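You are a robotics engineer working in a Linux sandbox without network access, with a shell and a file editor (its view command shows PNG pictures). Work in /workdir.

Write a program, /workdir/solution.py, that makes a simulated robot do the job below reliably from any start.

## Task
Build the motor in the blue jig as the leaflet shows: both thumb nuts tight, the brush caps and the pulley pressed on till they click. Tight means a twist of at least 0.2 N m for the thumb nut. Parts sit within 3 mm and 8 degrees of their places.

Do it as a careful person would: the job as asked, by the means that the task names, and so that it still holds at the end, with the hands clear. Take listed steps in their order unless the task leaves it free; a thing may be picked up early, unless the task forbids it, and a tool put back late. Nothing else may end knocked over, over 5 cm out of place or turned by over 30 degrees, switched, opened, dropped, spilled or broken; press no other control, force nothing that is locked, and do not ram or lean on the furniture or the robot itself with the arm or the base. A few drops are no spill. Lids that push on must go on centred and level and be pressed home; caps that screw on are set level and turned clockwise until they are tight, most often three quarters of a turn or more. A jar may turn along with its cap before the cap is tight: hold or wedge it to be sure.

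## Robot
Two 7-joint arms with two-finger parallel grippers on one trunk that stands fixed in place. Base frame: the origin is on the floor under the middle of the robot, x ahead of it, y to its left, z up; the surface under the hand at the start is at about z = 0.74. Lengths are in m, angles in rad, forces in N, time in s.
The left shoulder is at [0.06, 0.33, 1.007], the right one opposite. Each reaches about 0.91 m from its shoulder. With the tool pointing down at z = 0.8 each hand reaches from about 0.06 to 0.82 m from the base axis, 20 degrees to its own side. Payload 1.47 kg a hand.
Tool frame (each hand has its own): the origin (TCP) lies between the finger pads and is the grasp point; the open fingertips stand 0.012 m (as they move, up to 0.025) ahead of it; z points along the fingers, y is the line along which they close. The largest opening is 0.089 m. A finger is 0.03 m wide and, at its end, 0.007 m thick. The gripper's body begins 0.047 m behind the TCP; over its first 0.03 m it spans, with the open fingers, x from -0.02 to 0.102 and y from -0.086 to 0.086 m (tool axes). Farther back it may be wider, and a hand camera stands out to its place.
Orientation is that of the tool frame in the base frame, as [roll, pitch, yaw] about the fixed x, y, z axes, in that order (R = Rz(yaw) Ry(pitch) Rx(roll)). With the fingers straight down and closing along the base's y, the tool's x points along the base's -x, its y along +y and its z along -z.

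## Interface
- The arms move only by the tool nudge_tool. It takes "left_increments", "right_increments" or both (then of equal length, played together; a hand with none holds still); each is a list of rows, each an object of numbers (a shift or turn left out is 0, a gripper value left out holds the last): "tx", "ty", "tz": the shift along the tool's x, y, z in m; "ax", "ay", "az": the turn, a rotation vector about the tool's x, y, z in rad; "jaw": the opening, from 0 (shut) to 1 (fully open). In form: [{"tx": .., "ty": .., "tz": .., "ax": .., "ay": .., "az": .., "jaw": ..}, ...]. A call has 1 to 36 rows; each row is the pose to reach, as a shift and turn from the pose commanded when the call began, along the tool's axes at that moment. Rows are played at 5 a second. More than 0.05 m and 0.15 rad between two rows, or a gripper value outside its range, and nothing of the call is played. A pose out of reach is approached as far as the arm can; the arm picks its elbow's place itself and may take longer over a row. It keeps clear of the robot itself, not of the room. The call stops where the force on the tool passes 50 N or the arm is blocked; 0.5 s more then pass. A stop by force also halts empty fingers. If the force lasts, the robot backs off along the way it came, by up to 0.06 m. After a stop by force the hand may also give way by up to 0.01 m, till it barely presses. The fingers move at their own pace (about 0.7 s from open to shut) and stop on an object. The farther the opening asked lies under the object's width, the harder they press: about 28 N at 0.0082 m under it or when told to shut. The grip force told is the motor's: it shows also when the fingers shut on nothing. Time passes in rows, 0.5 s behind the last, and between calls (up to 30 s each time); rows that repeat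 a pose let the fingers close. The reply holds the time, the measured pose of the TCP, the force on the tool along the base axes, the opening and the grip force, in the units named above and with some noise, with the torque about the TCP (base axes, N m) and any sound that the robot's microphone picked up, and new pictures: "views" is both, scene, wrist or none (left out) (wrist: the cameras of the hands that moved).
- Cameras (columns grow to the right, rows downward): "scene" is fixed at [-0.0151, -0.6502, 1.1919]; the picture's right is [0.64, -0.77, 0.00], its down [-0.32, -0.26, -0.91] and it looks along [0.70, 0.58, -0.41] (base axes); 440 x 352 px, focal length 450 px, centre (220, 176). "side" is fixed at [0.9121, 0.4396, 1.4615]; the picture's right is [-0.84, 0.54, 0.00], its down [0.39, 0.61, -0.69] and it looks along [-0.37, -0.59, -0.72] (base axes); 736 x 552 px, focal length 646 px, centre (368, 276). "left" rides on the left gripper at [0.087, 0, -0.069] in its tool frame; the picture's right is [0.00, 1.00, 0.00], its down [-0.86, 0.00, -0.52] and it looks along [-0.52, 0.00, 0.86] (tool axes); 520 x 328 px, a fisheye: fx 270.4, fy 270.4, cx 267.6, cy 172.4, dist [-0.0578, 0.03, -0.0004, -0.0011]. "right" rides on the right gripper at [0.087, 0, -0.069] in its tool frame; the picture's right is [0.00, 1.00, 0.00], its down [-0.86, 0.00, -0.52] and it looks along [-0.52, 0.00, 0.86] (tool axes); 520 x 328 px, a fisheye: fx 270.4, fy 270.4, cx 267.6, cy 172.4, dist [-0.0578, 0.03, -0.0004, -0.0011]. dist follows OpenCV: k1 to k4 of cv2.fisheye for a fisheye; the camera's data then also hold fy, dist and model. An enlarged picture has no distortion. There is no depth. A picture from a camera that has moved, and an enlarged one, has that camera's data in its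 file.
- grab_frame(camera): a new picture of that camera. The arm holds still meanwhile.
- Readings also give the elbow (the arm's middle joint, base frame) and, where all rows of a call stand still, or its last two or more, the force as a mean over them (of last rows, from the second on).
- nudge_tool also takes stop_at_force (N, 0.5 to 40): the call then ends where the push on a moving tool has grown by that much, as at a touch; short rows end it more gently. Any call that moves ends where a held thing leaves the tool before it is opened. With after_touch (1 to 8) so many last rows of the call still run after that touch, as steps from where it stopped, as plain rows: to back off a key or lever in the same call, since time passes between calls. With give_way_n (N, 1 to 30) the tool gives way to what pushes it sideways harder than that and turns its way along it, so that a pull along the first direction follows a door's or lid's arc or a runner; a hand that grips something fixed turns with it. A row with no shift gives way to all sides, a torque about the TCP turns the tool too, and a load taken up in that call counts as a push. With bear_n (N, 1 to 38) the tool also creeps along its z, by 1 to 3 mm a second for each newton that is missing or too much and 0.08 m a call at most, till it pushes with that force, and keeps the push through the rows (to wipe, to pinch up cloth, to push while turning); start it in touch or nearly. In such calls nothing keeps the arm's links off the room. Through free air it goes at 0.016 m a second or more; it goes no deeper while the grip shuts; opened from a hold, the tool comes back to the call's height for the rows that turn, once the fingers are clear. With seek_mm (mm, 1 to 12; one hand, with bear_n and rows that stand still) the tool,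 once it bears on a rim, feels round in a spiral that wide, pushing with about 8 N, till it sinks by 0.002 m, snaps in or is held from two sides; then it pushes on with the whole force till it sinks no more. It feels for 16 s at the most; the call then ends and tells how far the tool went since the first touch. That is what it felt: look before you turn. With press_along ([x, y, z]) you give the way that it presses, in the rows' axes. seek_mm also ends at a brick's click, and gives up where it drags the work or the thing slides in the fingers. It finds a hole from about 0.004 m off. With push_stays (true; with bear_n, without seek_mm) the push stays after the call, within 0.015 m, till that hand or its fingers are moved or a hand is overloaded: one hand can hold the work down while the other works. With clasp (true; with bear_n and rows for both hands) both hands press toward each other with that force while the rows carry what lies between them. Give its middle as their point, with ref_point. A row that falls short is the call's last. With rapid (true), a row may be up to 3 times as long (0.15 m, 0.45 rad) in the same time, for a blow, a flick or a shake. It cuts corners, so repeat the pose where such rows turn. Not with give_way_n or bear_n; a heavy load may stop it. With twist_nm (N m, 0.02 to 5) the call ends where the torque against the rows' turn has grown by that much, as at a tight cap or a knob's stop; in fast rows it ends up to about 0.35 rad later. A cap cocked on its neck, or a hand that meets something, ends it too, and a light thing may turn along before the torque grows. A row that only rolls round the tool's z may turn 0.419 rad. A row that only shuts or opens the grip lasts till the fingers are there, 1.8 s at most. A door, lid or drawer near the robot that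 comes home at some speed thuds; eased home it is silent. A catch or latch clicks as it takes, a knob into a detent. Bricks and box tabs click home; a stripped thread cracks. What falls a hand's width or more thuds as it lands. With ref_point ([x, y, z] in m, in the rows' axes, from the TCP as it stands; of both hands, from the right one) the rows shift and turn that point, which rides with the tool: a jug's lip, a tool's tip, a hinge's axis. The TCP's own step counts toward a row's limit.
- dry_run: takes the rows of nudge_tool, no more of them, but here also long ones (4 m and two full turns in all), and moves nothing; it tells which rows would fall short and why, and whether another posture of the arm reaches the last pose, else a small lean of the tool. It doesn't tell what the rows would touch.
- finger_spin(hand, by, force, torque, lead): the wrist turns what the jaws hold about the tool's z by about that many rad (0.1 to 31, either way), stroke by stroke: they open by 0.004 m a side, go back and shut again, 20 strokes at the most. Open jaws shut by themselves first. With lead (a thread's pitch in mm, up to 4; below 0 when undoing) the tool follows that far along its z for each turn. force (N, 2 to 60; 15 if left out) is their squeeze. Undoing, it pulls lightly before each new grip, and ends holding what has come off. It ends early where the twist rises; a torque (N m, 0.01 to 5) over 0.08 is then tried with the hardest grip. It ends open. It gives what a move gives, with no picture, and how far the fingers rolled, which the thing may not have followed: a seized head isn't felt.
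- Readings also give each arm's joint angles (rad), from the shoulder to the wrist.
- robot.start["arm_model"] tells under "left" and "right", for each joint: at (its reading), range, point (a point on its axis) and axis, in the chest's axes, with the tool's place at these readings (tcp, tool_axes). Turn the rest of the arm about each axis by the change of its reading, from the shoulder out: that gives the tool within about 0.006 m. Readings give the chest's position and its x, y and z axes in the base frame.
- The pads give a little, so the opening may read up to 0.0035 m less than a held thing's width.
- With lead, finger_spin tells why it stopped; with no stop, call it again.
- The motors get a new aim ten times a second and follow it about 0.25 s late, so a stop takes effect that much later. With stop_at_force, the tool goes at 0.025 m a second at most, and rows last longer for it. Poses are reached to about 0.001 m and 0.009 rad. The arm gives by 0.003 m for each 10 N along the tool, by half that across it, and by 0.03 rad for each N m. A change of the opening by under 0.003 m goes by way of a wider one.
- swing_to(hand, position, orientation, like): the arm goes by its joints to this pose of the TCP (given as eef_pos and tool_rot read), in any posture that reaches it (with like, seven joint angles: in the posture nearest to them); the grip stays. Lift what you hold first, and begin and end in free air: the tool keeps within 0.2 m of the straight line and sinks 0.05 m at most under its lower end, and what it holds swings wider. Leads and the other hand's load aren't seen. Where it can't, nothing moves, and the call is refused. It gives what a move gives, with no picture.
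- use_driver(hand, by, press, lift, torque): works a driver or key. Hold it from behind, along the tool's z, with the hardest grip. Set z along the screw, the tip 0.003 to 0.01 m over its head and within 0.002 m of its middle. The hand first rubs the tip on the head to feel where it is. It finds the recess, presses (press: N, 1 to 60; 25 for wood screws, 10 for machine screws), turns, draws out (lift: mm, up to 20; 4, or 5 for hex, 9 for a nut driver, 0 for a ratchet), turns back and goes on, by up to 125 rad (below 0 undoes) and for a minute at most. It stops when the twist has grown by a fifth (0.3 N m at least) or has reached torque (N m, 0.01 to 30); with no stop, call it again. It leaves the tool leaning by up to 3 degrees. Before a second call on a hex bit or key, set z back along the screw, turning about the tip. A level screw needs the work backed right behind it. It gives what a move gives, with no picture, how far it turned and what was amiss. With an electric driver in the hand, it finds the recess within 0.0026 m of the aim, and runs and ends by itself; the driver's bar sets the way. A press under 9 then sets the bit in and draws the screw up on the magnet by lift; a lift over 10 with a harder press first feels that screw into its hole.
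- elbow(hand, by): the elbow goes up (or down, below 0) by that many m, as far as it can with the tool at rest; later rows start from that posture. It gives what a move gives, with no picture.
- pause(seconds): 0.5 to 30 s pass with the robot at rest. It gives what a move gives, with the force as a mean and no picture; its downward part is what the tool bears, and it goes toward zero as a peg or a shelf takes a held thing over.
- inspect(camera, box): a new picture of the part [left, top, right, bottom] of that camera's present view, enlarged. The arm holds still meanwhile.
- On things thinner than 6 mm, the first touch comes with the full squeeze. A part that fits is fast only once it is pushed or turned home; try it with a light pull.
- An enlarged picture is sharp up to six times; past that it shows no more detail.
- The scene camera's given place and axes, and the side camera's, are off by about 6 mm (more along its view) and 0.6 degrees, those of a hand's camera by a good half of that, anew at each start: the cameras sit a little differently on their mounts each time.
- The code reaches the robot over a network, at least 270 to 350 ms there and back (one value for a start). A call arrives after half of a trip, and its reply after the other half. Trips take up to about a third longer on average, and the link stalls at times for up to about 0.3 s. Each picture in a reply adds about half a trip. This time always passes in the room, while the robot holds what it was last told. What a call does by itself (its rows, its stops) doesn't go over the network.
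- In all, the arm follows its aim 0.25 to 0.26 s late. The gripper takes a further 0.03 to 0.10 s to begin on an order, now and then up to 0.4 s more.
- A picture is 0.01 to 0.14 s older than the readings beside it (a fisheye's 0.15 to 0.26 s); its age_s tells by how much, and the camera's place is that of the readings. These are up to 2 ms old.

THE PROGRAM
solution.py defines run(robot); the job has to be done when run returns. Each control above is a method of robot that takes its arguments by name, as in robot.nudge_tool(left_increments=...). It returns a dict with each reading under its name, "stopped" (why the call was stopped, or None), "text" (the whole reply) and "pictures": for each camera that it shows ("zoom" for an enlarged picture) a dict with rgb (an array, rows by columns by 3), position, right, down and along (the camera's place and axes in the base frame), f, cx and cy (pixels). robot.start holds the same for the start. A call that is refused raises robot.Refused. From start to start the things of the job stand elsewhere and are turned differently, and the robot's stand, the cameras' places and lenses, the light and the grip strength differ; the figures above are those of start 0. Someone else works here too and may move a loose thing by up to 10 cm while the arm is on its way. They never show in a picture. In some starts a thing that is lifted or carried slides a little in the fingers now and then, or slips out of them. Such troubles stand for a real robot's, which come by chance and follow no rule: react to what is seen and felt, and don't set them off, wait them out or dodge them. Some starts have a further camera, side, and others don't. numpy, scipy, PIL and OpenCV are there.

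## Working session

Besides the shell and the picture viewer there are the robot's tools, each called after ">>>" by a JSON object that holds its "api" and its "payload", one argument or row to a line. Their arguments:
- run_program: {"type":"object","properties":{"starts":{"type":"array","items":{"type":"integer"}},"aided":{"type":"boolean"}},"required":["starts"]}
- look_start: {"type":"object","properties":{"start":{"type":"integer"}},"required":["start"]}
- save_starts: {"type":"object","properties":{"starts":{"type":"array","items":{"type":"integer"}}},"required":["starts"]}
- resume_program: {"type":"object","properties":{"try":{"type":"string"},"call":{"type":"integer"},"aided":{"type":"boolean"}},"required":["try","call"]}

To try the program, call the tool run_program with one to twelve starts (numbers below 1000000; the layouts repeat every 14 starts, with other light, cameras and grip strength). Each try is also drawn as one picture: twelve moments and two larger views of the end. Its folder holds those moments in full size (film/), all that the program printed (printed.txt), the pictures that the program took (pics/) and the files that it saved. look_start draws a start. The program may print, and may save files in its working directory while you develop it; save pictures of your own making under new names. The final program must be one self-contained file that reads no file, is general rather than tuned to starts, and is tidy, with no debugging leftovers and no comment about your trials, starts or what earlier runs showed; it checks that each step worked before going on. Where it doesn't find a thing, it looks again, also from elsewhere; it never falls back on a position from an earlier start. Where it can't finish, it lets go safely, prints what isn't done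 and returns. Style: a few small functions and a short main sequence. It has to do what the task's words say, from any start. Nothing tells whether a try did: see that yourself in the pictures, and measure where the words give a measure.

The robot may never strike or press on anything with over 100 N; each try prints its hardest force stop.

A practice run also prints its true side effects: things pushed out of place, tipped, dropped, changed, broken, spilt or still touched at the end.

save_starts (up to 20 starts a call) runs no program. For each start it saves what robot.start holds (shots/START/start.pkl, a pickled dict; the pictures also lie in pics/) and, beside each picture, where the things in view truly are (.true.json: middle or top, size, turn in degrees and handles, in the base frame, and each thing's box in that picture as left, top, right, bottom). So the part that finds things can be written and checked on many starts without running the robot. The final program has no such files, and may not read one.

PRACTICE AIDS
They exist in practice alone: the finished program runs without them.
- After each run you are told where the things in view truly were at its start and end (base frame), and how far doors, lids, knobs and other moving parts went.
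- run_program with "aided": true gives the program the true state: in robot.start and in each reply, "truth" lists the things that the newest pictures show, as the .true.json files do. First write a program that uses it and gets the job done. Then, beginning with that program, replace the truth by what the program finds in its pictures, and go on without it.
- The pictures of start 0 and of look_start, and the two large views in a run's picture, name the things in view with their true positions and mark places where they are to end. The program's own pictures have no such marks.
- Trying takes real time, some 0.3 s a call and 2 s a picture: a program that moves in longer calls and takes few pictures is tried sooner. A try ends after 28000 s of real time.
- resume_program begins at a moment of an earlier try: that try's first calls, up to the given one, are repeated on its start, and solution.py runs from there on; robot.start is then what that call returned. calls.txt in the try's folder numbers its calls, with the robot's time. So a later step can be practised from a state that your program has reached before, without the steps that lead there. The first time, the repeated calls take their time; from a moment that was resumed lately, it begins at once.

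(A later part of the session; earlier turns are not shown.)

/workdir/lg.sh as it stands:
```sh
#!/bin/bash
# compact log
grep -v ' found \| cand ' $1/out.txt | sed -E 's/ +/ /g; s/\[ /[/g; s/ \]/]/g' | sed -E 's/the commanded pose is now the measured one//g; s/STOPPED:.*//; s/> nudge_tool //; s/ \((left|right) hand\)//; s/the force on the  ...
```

```bash
cd /workdir && w(){ ./lg.sh runs/$1 | awk -F'[[ ]' -v a=$2 -v b=$3 '$2>=a && $2<=b' | grep -v ' lean ' | cut -c1-190; echo; }; w 021_start46 1034 1110; w 021_start54 140 280; w 021_start54 955 1036; ./lg.sh runs/021_start57 | grep -B14 -A3 'not seen at its' | cut -c1-160
```

```text
[1034 c411 v138] STEP brush cartridge right 3.97 grip [10. 36.92 0. 0.] from [664. -231. 740. 0. 0. 41.] to [605. 3. 820. 0. 0. -0.] real 2648
[1036 c412 v138] ['row 4: the held thing left the tool; '] 
[1036 c412 v138] TROUBLE the right hand was row 4: the held thing left the tool; 
[1060 c421 v142] news [(0.76, [572.0, 84.0, 748.0])]
[1078 c429 v146] lost 0.2 (array([561., 80., 753.]), 109)

[161 c76 v36] sight 0.89 [0.37 1.56 0. 0. 0. 0.07]
[165 c77 v36] at [0.5 -2.28 1.19 0.02 0.11 -0.1]
[167 c79 v37] held 5.6 0.91 [-0.04 -1.11 1.12 -0.31 -0.03 -0.06]
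[173 c82 v38] load 0.39 [-0.75 -1.04 -0. 0. 0. -0.56] slid 0.67 [-1.14 5.47 -15.45 -0.21 0.32 1.09]
[179 c84 v38] ["row 9: F
[179 c84 v38] down 18.21 [0.14 0.75] [0.3 0.3 0.4]
[197 c85 v38] ['went: [-0.0019, -0.0011, -0.0026]'] 
[197 c85 v38] seek 15.71 [0.7 0.1 6.8]
[200 c87 v38] ["row 4: F
[200 c87 v38] down 15.11 [1.34 0.25] [0.6 -0.1 -0.5]
[217 c88 v38] ['went: [0.0026, 0.0013, -0.0017]'] 
[217 c88 v38] seek 12.11 [-0.5 -0.7 6.7]
[220 c90 v38] ["row 5: F
[220 c90 v38] down 12.81 [1.84 -0.35] [-0.3 0. 0.1]
[223 c92 v39] load 0.42 [0.54 -0.2 0. -0. -0. 1.31] slid 0.55 [-0.51 0.97 -3.3 -3.62 0.3 0.03]
[230 c94 v39] ["row 12: F
[230 c94 v39] down 10.65 [1.57 0.79] [-0.3 1.2 0.8]
[247 c95 v39] ['went: [0.0025, -0.001, -0.0003]'] 
[247 c95 v39] seek 10.35 [-0.2 0. 6.7]
[250 c96 v39] miss [0.56 -0.15 5.6 0.39 -0.35 -1.25] [0.1 0.2 -1.6]
[252 c98 v40] load 0.41 [0.04 -0.98 -0. -0.01 -0. 1.77] slid 0.47 [-1.2 0.17 2.09 -1.05 0.63 -0.16]
[252 c98 v40] wide 0.66 [0.26 -4.74 -0.01 -0.06 -0.02 7.7]
[258 c100 v40] ["row 11: F
[258 c100 v40] down 10.53 [0.43 -0.43] [0.4 -0.5 0.]
[276 c101 v40] ['went: [-0.0002, -0.0008, -0.001]'] 
[276 c101 v40] seek 9.33 [0. 0.2 7.]
[276 c101 v40] TROUBLE the studded end bell does not go in
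[280 c102 v40] miss [0.64 3.59 4.56 0.29 -0.59 -0.17] [0. -0.9 -1.2]

[955 c357 v112] STEP thumb nut right 5.05 grip [-10. 30.85 0. 0.] from [756. -292. 740. 0. 0. -45.] to [615. 52. 855. 0. 0. 28.] real 2534
[963 c359 v113] sight 0.81 [-0.97 0.45 0. 0. 0. 0.]
[966 c360 v113] at [-0.89 0.19 1.15 0.03 -0.17 -0.19]
[967 c362 v114] held 25.6 0.9 [0.9 0.45 1.06 -0.02 -0.06 -0.18]
[975 c365 v115] load 0.84 [-0.1 -0.03 0. -0. 0. 0.] slid 0.82 [-0.16 0.03 0.01 0.47 0.61 0.]
[975 c366 v116] guide stud 0.66 [4.41 -2.42]
[981 c368 v116] ["row 8: F
[981 c368 v116] down 14.7 [0.56 0.83] [-0.4 0.3 0.5]
[987 c369 v116] ['went: [0.005, 0.0013, -0.0187]', 'row 3: sank; '] 
[987 c369 v116] seek -4.0 [0. -0.5 1.]
[990 c371 v116] down -1.6 [1.66 -0.07] [3. 0.8 3.5]
[993 c372 v116] ['heard: thud'] 
[995 c374 v117] motor 0.77 [-0.52 0.1 0.08]
[995 c374 v117] sits 0.24 [0.52 0.28 0.]
[1001 c376 v118] motor 0.73 [-0.95 -0.11 0.31]
[1001 c376 v118] sits 0.2 [3.77 3.55 -0.]
[1001 c376 v118] TROUBLE the thumb nut is not seen at its place
[1029 c386 v122] seen 0.25 0.0 [-1.3 2.8 -1.4 3.3 -4. -0.1]

[794 c332 v108] ["row 8: F
[794 c332 v108] down 14.9 [0.17 -0.11] [-0.4 0.1 0.7]
[801 c333 v108] ['went: [0.0026, -0.006, -0.0055]', 'row 3: sank; '] 
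[801 c333 v108] seek 9.4 [-1. -0.1 0.5]
[804 c335 v108] ["row 4: F
[804 c335 v108] down 8.6 [2.07 -1.41] [2.8 0.1 0.]
[813 c336 v108] ['went: [0.0022, 0.0031, -0.0058]', 'row 3: sank; '] 
[813 c336 v108] seek 2.6 [2.2 -0.3 -0.7]
[815 c338 v108] down 3.4 [0.17 1.19] [3. 0.4 2.5]
[817 c339 v108] ['heard: thud'] 
[820 c341 v109] motor 0.75 [-0.44 -0.36 0.93]
[820 c341 v109] sits 0.26 [0.31 2.7 -0.]
[826 c343 v110] motor 0.72 [-0.38 -0.33 1.24]
[826 c343 v110] sits 0.43 [-3.39 1.23 0.]
[826 c343 v110] TROUBLE the thumb nut is not seen at its place
[854 c353 v114] seen 0.24 0.0 [-2.1 -2.8 -0.7 -10.6 -3. 0.3]
[880 c362 v118] news [(2.03, [527.0, 58.0, 748.0])]
[904 c371 v122] lean thumb nut 0.69 0.74 [526.18 57.92 734.93 1.07 0.77 0.01]
```

```bash
cd /workdir && wc src/*.py && cat src/a_geom.py src/b_parts.py src/c_view.py
```

```text
  111   456  3388 src/a_geom.py
  201  1368  9969 src/b_parts.py
  192  1231 10165 src/c_view.py
  202  1227 10288 src/d_hand.py
  229  1583 13009 src/e_find.py
  186  1262  9629 src/f_plan.py
  254  1627 14204 src/g_bench.py
  301  1785 14941 src/h_work.py
 1676 10539 85593 total
"""Builds the sewing machine motor in the blue jig.

Lengths are in mm, angles in rad, poses are 4 x 4 matrices in the robot's base frame.
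A part's own frame has its origin in the middle of its foot and z pointing up.
"""
import itertools
import re
from copy import copy
from dataclasses import dataclass, replace
from functools import cache, cached_property

import cv2
import numpy as np
from scipy import ndimage
from scipy.optimize import least_squares
from scipy.spatial import ConvexHull
from scipy.spatial.transform import Rotation

PI = np.pi
inv, norm = np.linalg.inv, np.linalg.norm


class Trouble(Exception):
    """A step did not work out."""


# ---------------------------------------------------------------- geometry

def pose(x=0.0, y=0.0, z=0.0, yaw=0.0, pitch=0.0, roll=0.0):
    matrix = np.eye(4)
    matrix[:3, :3] = Rotation.from_euler("xyz", [roll, pitch, yaw]).as_matrix()
    matrix[:3, 3] = x, y, z
    return matrix


def twist(vector):
    """The pose of a shift and a rotation vector."""
    matrix = np.eye(4)
    matrix[:3, :3] = cv2.Rodrigues(np.array(vector[3:], float))[0]
    matrix[:3, 3] = vector[:3]
    return matrix


def untwist(matrix):
    return np.r_[matrix[:3, 3], Rotation.from_matrix(matrix[:3, :3]).as_rotvec()]


def carry(matrix, points):
    return np.asarray(points) @ matrix[:3, :3].T + matrix[:3, 3]


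def raised(matrix, height):
    return pose(z=height) @ matrix


def wrap(angle):
    return (angle + PI) % (2 * PI) - PI


def bearing(vector):
    return np.arctan2(vector[1], vector[0])


def apart(a, b):
    """The level distance between two poses."""
    return norm(a[:2, 3] - b[:2, 3])


def circle(radius, z, x=0.0, y=0.0):
    angles = np.linspace(0, 2 * PI, 32 if radius > 7 else 16, endpoint=False)
    return np.c_[x + radius * np.cos(angles), y + radius * np.sin(angles), np.full(len(angles), z)]


def oblong(half_x, half_y, z, x=0.0, y=0.0):
    return np.array([[x + a * half_x, y + b * half_y, z] for a, b in ((1, 1), (-1, 1), (-1, -1), (1, -1))])


class Solid:
    """A convex body, given by its level rims from the bottom up."""

    def __init__(self, *rims):
        self.rims = rims
        self.corners = np.vstack(rims)
        self.faces = np.unique(ConvexHull(self.corners).equations.round(5), axis=0)

    def hides(self, points, eye, slack=0.0):
        """Which of the points it hides from the eye (all in its own frame)."""
        rays = eye - points
        rays /= norm(rays, axis=1)[:, None]
        outside = points @ self.faces[:, :3].T + self.faces[:, 3] + 0.05
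        slope = rays @ self.faces[:, :3].T + 1e-12
        enter = np.where(slope < 0, -outside / slope, 0).max(axis=1)
        leave = np.where(slope > 0, -outside / slope, np.inf).min(axis=1)
        return leave > np.maximum(enter, slack)


def lathe(*profile, x=0.0, y=0.0):
    return Solid(*(circle(radius, z, x, y) for radius, z in profile))


def rod(radius, low, high, bevel=0.0, x=0.0, y=0.0):
    if not bevel:
        return lathe((radius, low), (radius, high), x=x, y=y)
    return lathe((radius, low + bevel), (radius, high - bevel), (radius - bevel, high), x=x, y=y)


def block(half_x, half_y, low, high, bevel=0.0, x=0.0, y=0.0):
    rims = [oblong(half_x, half_y, z, x, y) for z in (low + bevel, high - bevel)]
    return Solid(*rims, *([oblong(half_x - bevel, half_y - bevel, high, x, y)] if bevel else []))


# ---------------------------------------------------------------- the parts

@dataclass(frozen=True)
class Hold:
    """A way to hold a part: across a width, between two heights, at a place along its x, the camera toward a yaw."""
    width: float
    low: float
    high: float
    x: float = 0.0
    yaw: float = 0.0


@dataclass(eq=False)
class Kind:
    """The shape and look of a kind of part, and how it is gripped."""
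    name: str
    solids: list
    marks: list                 # further edges that show from above, such as bores
    tone: tuple = ()            # its colour, as View.tones measures it
    patch: tuple = ()           # inner radius, outer radius and height of a ring that has this colour
    holds: tuple = ()
    turns: int = 24             # how many turns about its z look alike; 24 stands for a round part
    count: int = 1
    reversible: bool = False    # whether it is the same upside down
    under: tuple = ()           # further edges that show from below
    rests: tuple = ((90, 0),)   # how it may lie after a fall: its tilt, and its turn about its own z, in degrees

    def __post_init__(self):
        self.corners = np.vstack([solid.corners for solid in self.solids])
        self.height = self.corners[:, 2].max()
        self.middle = np.array([0.0, 0.0, self.height / 2])
        self.radius = norm(self.corners[:, :2], axis=1).max()
        self.size = norm(self.corners - self.middle, axis=1).max()
        self.thinnest = min(np.ptp(solid.corners[:, :2], axis=0).min() for solid in self.solids)
        volumes = [ConvexHull(solid.corners).volume for solid in self.solids]
        self.area = 1.3 * sum(volumes) ** (2 / 3)
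        self.centre = np.r_[0, 0, np.average([solid.corners[[0, -1], 2].mean() for solid in self.solids], 0, volumes)]
        self.toppled = [pose(pitch=tilt) @ pose(yaw=turn) for tilt, turn in np.radians(self.rests)]
        self.flip = pose(z=self.height, roll=PI)
        if self.reversible:
            self.under = [carry(self.flip, mark) for mark in self.marks]

    def resting(self, attitude):
        """The attitude, with the part's middle over the origin and its lowest point at z = 0."""
        lowest = min(0.0, carry(attitude, self.corners)[:, 2].min())
        return pose(*-carry(attitude, self.middle)[:2], -lowest) @ attitude


@dataclass(eq=False)
class Thing:
    kind: Kind
    place: np.ndarray

    def __iter__(self):
        return iter((self.kind, self.place))

    @property
    def middle(self):
        return carry(self.place, self.kind.middle)

    @property
    def lowest(self):
        return carry(self.place, self.kind.corners)[:, 2].min()

    @property
    def highest(self):
        return carry(self.place, self.kind.corners)[:, 2].max()

    @property
    def upright(self):
        return self.place[2, 2] > 0.9

    def matches(self, other, distance, angle):
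        """Whether it is the same kind of thing, within a distance and an angle of a pose that looks like the other's."""
        x, _, z = np.diag(inv(other.place) @ self.place)[:3]
        alike = min(abs(z) if self.kind.reversible else z, abs(x) if self.kind.turns == 2 else 1.0)
        return other.kind is self.kind and norm(other.middle - self.middle) < distance and alike > np.cos(angle)


STUD, BRUSH = 46.0, 40.5
BOTH = (-1, 1)
BLACK, WHITE, GREY = (-0.9, 0.14, -0.15), (0.43, 0.13, -0.1), (0.15, 0.14, -0.14)
RED, BLUE, NAVY, BROWN = (-0.3, 0.75, -0.03), (-0.1, -0.22, -0.44), (-0.2, -0.04, -0.38), (-0.66, 0.57, 0.12)
BRASS, BRONZE, COPPER, WOOD = (-0.43, 0.35, 0.78), (-0.45, 0.47, 0.38), (-0.7, 0.62, 0.42), (0.0, 0.37, 0.26)


def ring_kind(name, radius, bore, tone, count):
    return Kind(name, [rod(radius, 0, 8, 0.8)], [circle(bore, 7.2), circle(bore + 0.8, 8)],
                tone, (bore + 0.5, radius - 0.5, 7), [Hold(2 * radius, 1.7, 8)], count=count, reversible=True)


JIG = Kind("jig", [block(65, 42, 0, 10, 0.9)],
           [circle(3.9, 10, 57 * a, 34 * b) for a in BOTH for b in BOTH], NAVY, (0, 70, 7), turns=2)
SOCKET = Kind("socket", [rod(19, 5, 24, 1)], [circle(4.6, 23), circle(5.6, 24)], WOOD, (6, 18, 20))
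STUDDED_BELL = Kind(
    "studded end bell",
    [rod(29, 0.6, 17.4), Solid(*(np.vstack([circle(7.5, z, STUD)[np.r_[24:32, 0:9]], circle(7.5, z, -STUD)[8:25]])
                                 for z in (0.5, 9.7)))]
    + [lathe((3, 10), (3, 118.5), (1.8, 120), x=STUD * side) for side in BOTH],
    [circle(25.5, 17.7), circle(11.7, 17), circle(8.5, 17)], BLACK, (13, 28, 14),
    [Hold(6, low, low + 32, STUD * side, PI / 2) for low in (88, 24) for side in BOTH], turns=2,
    rests=((104, 90), (92, 68), (92, 112)))
TOP_BELL = Kind(
    "top end bell",
    [rod(29, 0, 39, 0.6), rod(12, 38, 49, 1)] + [solid for side in BOTH for solid in (
        rod(8, 31, 39, x=STUD * side), block(6.5, 7.5, 31, 39, x=34.5 * side),
        block(9.3, 11.3, 6, 21.7, y=BRUSH * side))],
    [circle(8.5, 48)] + [mark for side in BOTH for mark in (
        circle(4.1, 39, STUD * side), oblong(6.6, 8.6, 21.7, y=BRUSH * side))], BLACK, (13, 28, 36),
    [Hold(58, 24, 39), Hold(58, 2, 24, yaw=PI / 2)], turns=2,
    under=[circle(25.5, 0.6)], rests=((56, 28), (56, 152), (150, 90), (170, 0)))
BUSH = Kind("bronze bush", [rod(8, 0.5, 9), rod(11, 9, 18, 1)], [circle(4.4, 17), circle(5.6, 18)],
            BRONZE, (4, 10, 14), [Hold(22, 11.3, 18)], count=2,
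            under=[circle(4.4, 0.5)], rests=((90, 0), (73, 0), (180, 0)))
OIL_RING = ring_kind("oil ring", 17.5, 12.6, WHITE, 2)
COLLAR = ring_kind("thrust collar", 9, 4.5, RED, 1)
WASHER = ring_kind("thick washer", 9, 3.6, BLUE, 2)
FIELD_RING = Kind("field ring", [rod(29, 6, 46, 0.6), rod(24.5, 0, 52, 1.5)], [circle(18.7, 50.5), circle(20, 52)],
                  COPPER, (19, 24, 52), [Hold(58, 20, 46)], reversible=True)
ARMATURE = Kind(
    "armature",
    [rod(4, 0, 118, 1), lathe((10, 14), (15, 19), (15, 22)), lathe((16.5, 22), (17.2, 22.7), (17.2, 47.3), (16.5, 48)),
     lathe((15, 48), (15, 51), (10, 56)), rod(10, 55, 72, 0.8)], [],
    COPPER, (0, 10, 64), [Hold(20, 57.5, 72), Hold(34.5, 24, 46)])
SLEEVE = Kind("stud sleeve", [rod(6.5, 0, 79, 0.8)], [circle(3.6, 78.2), circle(4.4, 79)],
              BRASS, (0, 6, 64), [Hold(13, 55, 79)], count=2, reversible=True)
NUT = Kind("thumb nut", [rod(12.6, 4, 15), rod(9, 0, 4)], [circle(3.35, 15)],
           BRASS, (4, 12, 14), [Hold(26, 6, 15)], count=2,
           under=[circle(3.35, 0)], rests=((90, 0), (48, 0), (180, 0)))
CARTRIDGE = Kind("brush cartridge", [block(8, 6, 0, 20, 0.8), block(8.1, 3.9, 2.5, 11.5)], [],
                 BRASS, (0, 6, 14), [Hold(12, 12, 20), Hold(16, 12, 20, yaw=PI / 2)], turns=2, count=2,
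                 rests=((90, 90), (90, 0), (180, 0)))
CAP = Kind("brush cap", [block(11.3, 9.3, 0, 14, 0.8)], [],
           BROWN, (0, 9, 7), [Hold(18.6, 2, 14), Hold(22.6, 2, 14, yaw=PI / 2)], turns=2, count=2,
           under=[oblong(8.5, 6.5, 0.5)], rests=((90, 90), (90, 0), (180, 0)))
PULLEY = Kind("pulley", [lathe((12, 0), (12, 3), (8, 7)), rod(8, 7, 9), lathe((8, 9), (12, 13), (12, 16))], [],
              GREY, (0, 11, 14), [Hold(24, 1.7, 16)], under=[circle(4.3, 0)], rests=((90, 0), (180, 0)))
PARTS = [STUDDED_BELL, TOP_BELL, FIELD_RING, SLEEVE, OIL_RING, NUT, BUSH, CARTRIDGE, CAP, COLLAR, WASHER, PULLEY,
         ARMATURE]

# The upper ends of what parts are slipped over or into, with the origin at the top.
STUD_TIP = Kind("stud", [lathe((3, -20), (3, -1.5), (1.8, 0))], [])
STUD_TIPS = Kind("studs", [lathe((3, 100), (3, 118.5), (1.8, 120), x=STUD * side) for side in BOTH], [], turns=2)
SHAFT_TIP = Kind("shaft", [rod(4, -20, 0, 1)], [])
BOX_TOP = Kind("brush box", [block(11.3, 9.3, -16, -0.3)], [oblong(8.6, 6.6, -0.3)])
CARTRIDGE_TOP = Kind("cartridge", [block(8, 6, -20, 0, 0.8)], [])
SOCKET_TOP = Kind("socket", [rod(19, -19, 0, 1)], [circle(4.6, -1), circle(5.6, 0)])


@dataclass(eq=False)
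class Seat:
    """A place for a part, and the way down to it."""
    kind: Kind
    place: np.ndarray
    entry: float = 0.0      # how high over its place the part meets another one
    guide: Kind = None      # what it meets there
    short: float = 0.0      # the last bit of the way, over which it drops, is screwed or is pressed

    @property
    def in_motor(self):
        return self.entry > 0 and self.guide is not SOCKET_TOP

    @property
    def snaps(self):
        return self.in_motor and self.kind in (CAP, PULLEY)

    @property
    def most_lean(self):
        """How far the hand may lean here: in a leaning hand a part turns easily."""
        return 0.2 if self.snaps else 0.55 if self.in_motor and self.kind is not ARMATURE else 1.42

    @cached_property
    def release(self):
        """Where the part is when the fingers let go."""
        return raised(self.place, self.short) if self.short and not self.snaps else self.place

    def filled(self, motor):
        """The part as it is once it has been put here; a nut then still has its thread to go."""
        return Thing(self.kind, motor @ (self.release if self.kind is NUT else self.place))


# The leaflet's steps, with the places in the frame of the motor.
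LEAFLET = [
    Seat(STUDDED_BELL, pose(), 20),
    Seat(BUSH, pose(z=8), 10),
    Seat(OIL_RING, pose(z=10), 16, short=8),
    Seat(FIELD_RING, pose(z=12), 8),
    Seat(ARMATURE, pose(z=10), 38),
    Seat(COLLAR, pose(z=82), 46, SHAFT_TIP),
    *(Seat(SLEEVE, pose(STUD * side, 0, 10), 110, STUD_TIP) for side in BOTH),
    Seat(TOP_BELL, pose(z=58), 34),
    Seat(OIL_RING, pose(z=97), 10),
    Seat(BUSH, pose(z=97), 31, SHAFT_TIP),
    *(Seat(WASHER, pose(STUD * side, 0, 97), 23, STUD_TIP) for side in BOTH),
    *(Seat(NUT, pose(STUD * side, 0, 105), 15, STUD_TIP, short=6) for side in BOTH),
    *(Seat(CARTRIDGE, pose(0, BRUSH * side, 70, PI / 2), 10, BOX_TOP) for side in BOTH),
    *(Seat(CAP, pose(0, BRUSH * side, 80, PI / 2), 10, CARTRIDGE_TOP, short=8) for side in BOTH),
    Seat(PULLEY, pose(z=118), 10, SHAFT_TIP, short=1.5),
]


# ---------------------------------------------------------------- pictures

def camera_pose(picture):
    matrix = pose(*1000 * np.array(picture["position"]))
    matrix[:3, :3] = Rotation.from_matrix(np.array([picture[k] for k in ("right", "down", "along")]).T).as_matrix()
    return matrix


def bodies(things):
    return [(solid, place) for kind, place in things for solid in kind.solids]


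def likeness(tones, tone):
    return np.exp(-0.5 * norm((tones - tone) / (np.abs(tone) * 0.2 + [0.3, 0.04, 0.05]), axis=-1) ** 2)


class View:
    """A picture with its camera, and with the gripper that may stand in it."""

    def __init__(self, picture, camera, tool=None, opening=0.0):
        self.rgb = np.asarray(picture["rgb"], np.float32)
        self.size = np.array(self.rgb.shape[1::-1])
        self.focal, self.centre = picture["f"], np.array([picture["cx"], picture["cy"]]) - 0.5
        self.fisheye = picture["dist"] if picture.get("model") == "fisheye" else None
        self.camera, self.tool = camera, tool
        self.fingers = [(block(half_x, half_y, back, front, x=x, y=y), tool)
                        for x, y, half_x, half_y, back, front in (finger_boxes(opening) if tool is not None else ())]

    def pixels(self, local):
        if self.fisheye is None:
            return self.centre + self.focal * local[:, :2] / np.maximum(local[:, 2:], 1.0)
        radius = np.hypot(local[:, 0], local[:, 1]) + 1e-9
        angle = np.minimum(np.arctan2(radius, local[:, 2]), 1.5)
        bent = angle * np.polyval([*self.fisheye[::-1], 1.0], angle ** 2)
        return self.centre + self.focal * local[:, :2] * (bent / radius)[:, None]

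    def project(self, points):
        return self.pixels(carry(inv(self.camera), points))

    def colours(self, pixels):
        """The picture's colours at a table of pixel places."""
        return cv2.remap(self.rgb, pixels.astype(np.float32), None, cv2.INTER_LINEAR, borderMode=cv2.BORDER_REPLICATE)

    def frames(self, pixels):
        inside = np.all((pixels > 3) & (pixels < self.size - 4), axis=1)
        return inside if self.fisheye is None else inside & (norm(pixels - self.centre, axis=1) < 0.93 * self.focal)

    def shows(self, points, things=(), slack=0.3):
        """Which points are in the picture, and behind neither the fingers nor the things (kind, pose)."""
        seen = self.frames(self.project(points))
        for solid, place in bodies(things) + self.fingers:
            back = inv(place)
            seen[seen] = ~solid.hides(carry(back, points[seen]), carry(back, self.camera[:3, 3]),
                                      np.broadcast_to(slack, len(points))[seen])
        return seen

    @cached_property
    def tones(self):
        """Brightness, red over green and green over blue, each against the green table; nan on the fingers."""
        tones = np.log(self.rgb + 8) @ np.float32([[1 / 3, 1, 0], [1 / 3, -1, 1], [1 / 3, 0, -1]])
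        lit = tones[self.rgb.min(axis=2) >= min(50, np.median(self.rgb.min(axis=2)))]
        green = lit[:, 2] - lit[:, 1]
        tones -= np.median(lit[green >= np.median(green)], axis=0)
        tones[self.silhouette(self.fingers, 4)] = np.nan
        return tones

    def silhouette(self, solids, margin=0):
        mask = np.zeros(self.rgb.shape[:2], np.uint8)
        for solid, place in solids:
            cv2.fillConvexPoly(mask, cv2.convexHull(np.int32(self.project(carry(place, solid.corners)).clip(-2e4, 2e4))), 1)
        return cv2.dilate(mask, np.ones((2 * margin + 1,) * 2)) > 0

    def without(self, things):
        """The same view with the things blotted out of its tones."""
        view = copy(self)
        view.tones = np.where(self.silhouette(bodies(things), 4)[..., None], np.float32(np.nan), self.tones)
        return view

    def scale(self, point):
        """Pixels to the mm at a point."""
        local = carry(inv(self.camera), point)
        return self.focal / (local[2] if self.fisheye is None else norm(local))


def outline(view, kind, place, others=()):
    """Points on the edges that the view should show of a part (in its own frame), with their normals in the picture."""
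    pieces = [(rim, np.roll(rim, -1, axis=0), 0.3) for solid in kind.solids for rim in solid.rims]
    eye = carry(inv(place), view.camera[:3, 3])[2]
    marks = kind.marks if eye > kind.height else kind.under if eye < 0 else ()
    pieces += [(mark, np.roll(mark, -1, axis=0), 3.0) for mark in marks]
    for solid in kind.solids:
        hull = cv2.convexHull(view.project(carry(place, solid.corners)).astype(np.float32), returnPoints=False)[:, 0]
        a, b = solid.corners[hull], solid.corners[np.roll(hull, -1)]
        flanks = abs(a[:, 2] - b[:, 2]) > 2
        pieces.append((a[flanks], b[flanks], 0.3))
    begin, end = (np.vstack([piece[k] for piece in pieces]) for k in (0, 1))
    slack = np.concatenate([np.full(len(piece[0]), piece[2]) for piece in pieces])
    lengths = norm(end - begin, axis=1)
    steps = (np.arange(600) + 0.5) * lengths.sum() / 600
    index = np.searchsorted(np.cumsum(lengths), steps)
    along = (end - begin)[index] / lengths[index, None]
    points = end[index] - along * (np.cumsum(lengths)[index] - steps)[:, None]
    seen = view.shows(carry(place, points), [(kind, place), *others], slack[index])
    points, along = points[seen], along[seen]
    tangents = view.project(carry(place, points + 0.1 * along)) - view.project(carry(place, points))
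    return points, tangents[:, ::-1] * [1, -1] / (norm(tangents, axis=1)[:, None] + 1e-12)


class Edges:
    """What a view shows across the expected edges of a part, up to a span to either side."""

    def __init__(self, view, kind, place, span, others=()):
        self.view = view
        self.points, self.normals = outline(view, kind, place, others)
        if len(self.points) < 20:
            return
        self.scale = view.scale(carry(place, kind.middle))
        self.step = max(0.5, span * self.scale / 16)
        self.half = int(span * self.scale / self.step) + 5
        self.spots = view.project(carry(place, self.points))
        across = self.step * np.arange(-self.half, self.half + 1)
        shades = np.log(view.colours(self.spots[:, None] + self.normals[:, None] * across[:, None]) + 25)
        slope = norm(ndimage.gaussian_filter1d(shades, 1.3, axis=1, order=1, mode="nearest"), axis=2)
        self.strength = slope / (slope + 0.06)

    def shift(self, place, camera=None):
        """How many pixels each point moves along its normal for another pose of the part or the camera."""
        local = carry(inv(self.view.camera if camera is None else camera) @ place, self.points)
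        return np.sum((self.view.pixels(local) - self.spots) * self.normals, axis=1)

    def nearest(self):
        """For each point, how many pixels off the nearest clear edge lies, and how strong that is."""
        left, middle, right = self.strength[:, :-2], self.strength[:, 1:-1], self.strength[:, 2:]
        offsets = np.arange(1 - self.half, self.half) + (right - left) / (4 * middle - 2 * left - 2 * right + 1e-9)
        peaks = np.where((middle > left) & (middle >= right), middle, 0.0)
        best = np.arange(len(peaks)), np.argmax(peaks / (1 + (offsets / 4) ** 2), axis=1)
        return np.where(peaks[best] > 0, offsets[best] * self.step, 99.0), peaks[best]


ON_TABLE, SHIFTS, UPRIGHT = np.eye(6)[[0, 1, 5]], np.eye(6)[:3], np.eye(6)[[0, 1, 2, 5]]


def fit(views, kind, place, ways=ON_TABLE, spans=(4.0, 1.5, 0.6), others=()):
    """Lays a part's edges on those in the views, by shifts and turns about its middle (rows of ways).

    Returns the pose, and the share of its edges that the views bear out.
    """
    if kind.turns > 2:
        ways = ways[abs(ways[:, 3:] @ place[:3, 2]) < 0.9]
    ways = ways / [1, 1, 1, kind.size, kind.size, kind.size]

    def moved(amounts):
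        centre = pose(*carry(place, kind.middle))
        return centre @ twist(amounts @ ways) @ inv(centre) @ place

    for span in spans:
        found = [edges for view in views if len((edges := Edges(view, kind, place, span, others)).points) >= 20]
        if not found:
            return place, 0.0
        slopes = [np.array([edges.shift(moved(0.1 * way)) / 0.1 for way in np.eye(len(ways))]) for edges in found]
        trials = np.array(list(itertools.product(np.linspace(-span, span, 17 - 2 * len(ways)), repeat=len(ways))))
        merit = 0.0
        for edges, slope in zip(found, slopes):
            columns = np.clip(np.rint(trials @ slope / edges.step).astype(int) + edges.half, 0, 2 * edges.half)
            merit = merit + edges.strength[np.arange(len(edges.points)), columns].sum(axis=1)
        place = moved(trials[np.argmax(merit)])
    found = [edges for view in views if len((edges := Edges(view, kind, place, 0.4, others)).points) >= 20]
    if not found:
        return place, 0.0
    slope = np.hstack([[edges.shift(moved(0.1 * way)) / 0.1 for way in np.eye(len(ways))] for edges in found]).T
    offsets, strength = np.hstack([edges.nearest() for edges in found])
    play = np.concatenate([np.full(len(edges.points), max(1.0, 0.3 * edges.scale)) for edges in found])
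    amounts = np.zeros(len(ways))
    for _ in range(6):
        weights = strength / (1 + ((offsets - slope @ amounts) / play) ** 2) ** 2
        amounts = np.linalg.solve(slope.T * weights @ slope + 0.1 * np.eye(len(ways)), slope.T @ (weights * offsets))
    return moved(amounts), np.mean((abs(offsets - slope @ amounts) < play) & (strength > 0.2))


def fit_leaning(views, kind, place, others):
    """The same for a part that may lean any way."""
    hits = []
    for share in (0.0, 0.15, 0.45):
        guess = place
        for span in (share * kind.size + 2, share * kind.size / 3 + 1):
            lever = guess[:3, 2] * (kind.middle[2] - kind.patch[2]) / kind.size
            turns = np.array([[*np.cross(axis, lever), *axis] for axis in guess[:3, :3].T])
            guess = fit(views, kind, fit(views, kind, guess, turns, (span,), others)[0], SHIFTS, (4,), others)[0]
        hits.append(fit(views, kind, guess, np.eye(6), (2.5, 1.2, 0.6), others))
    return max(hits, key=lambda hit: hit[1])
```

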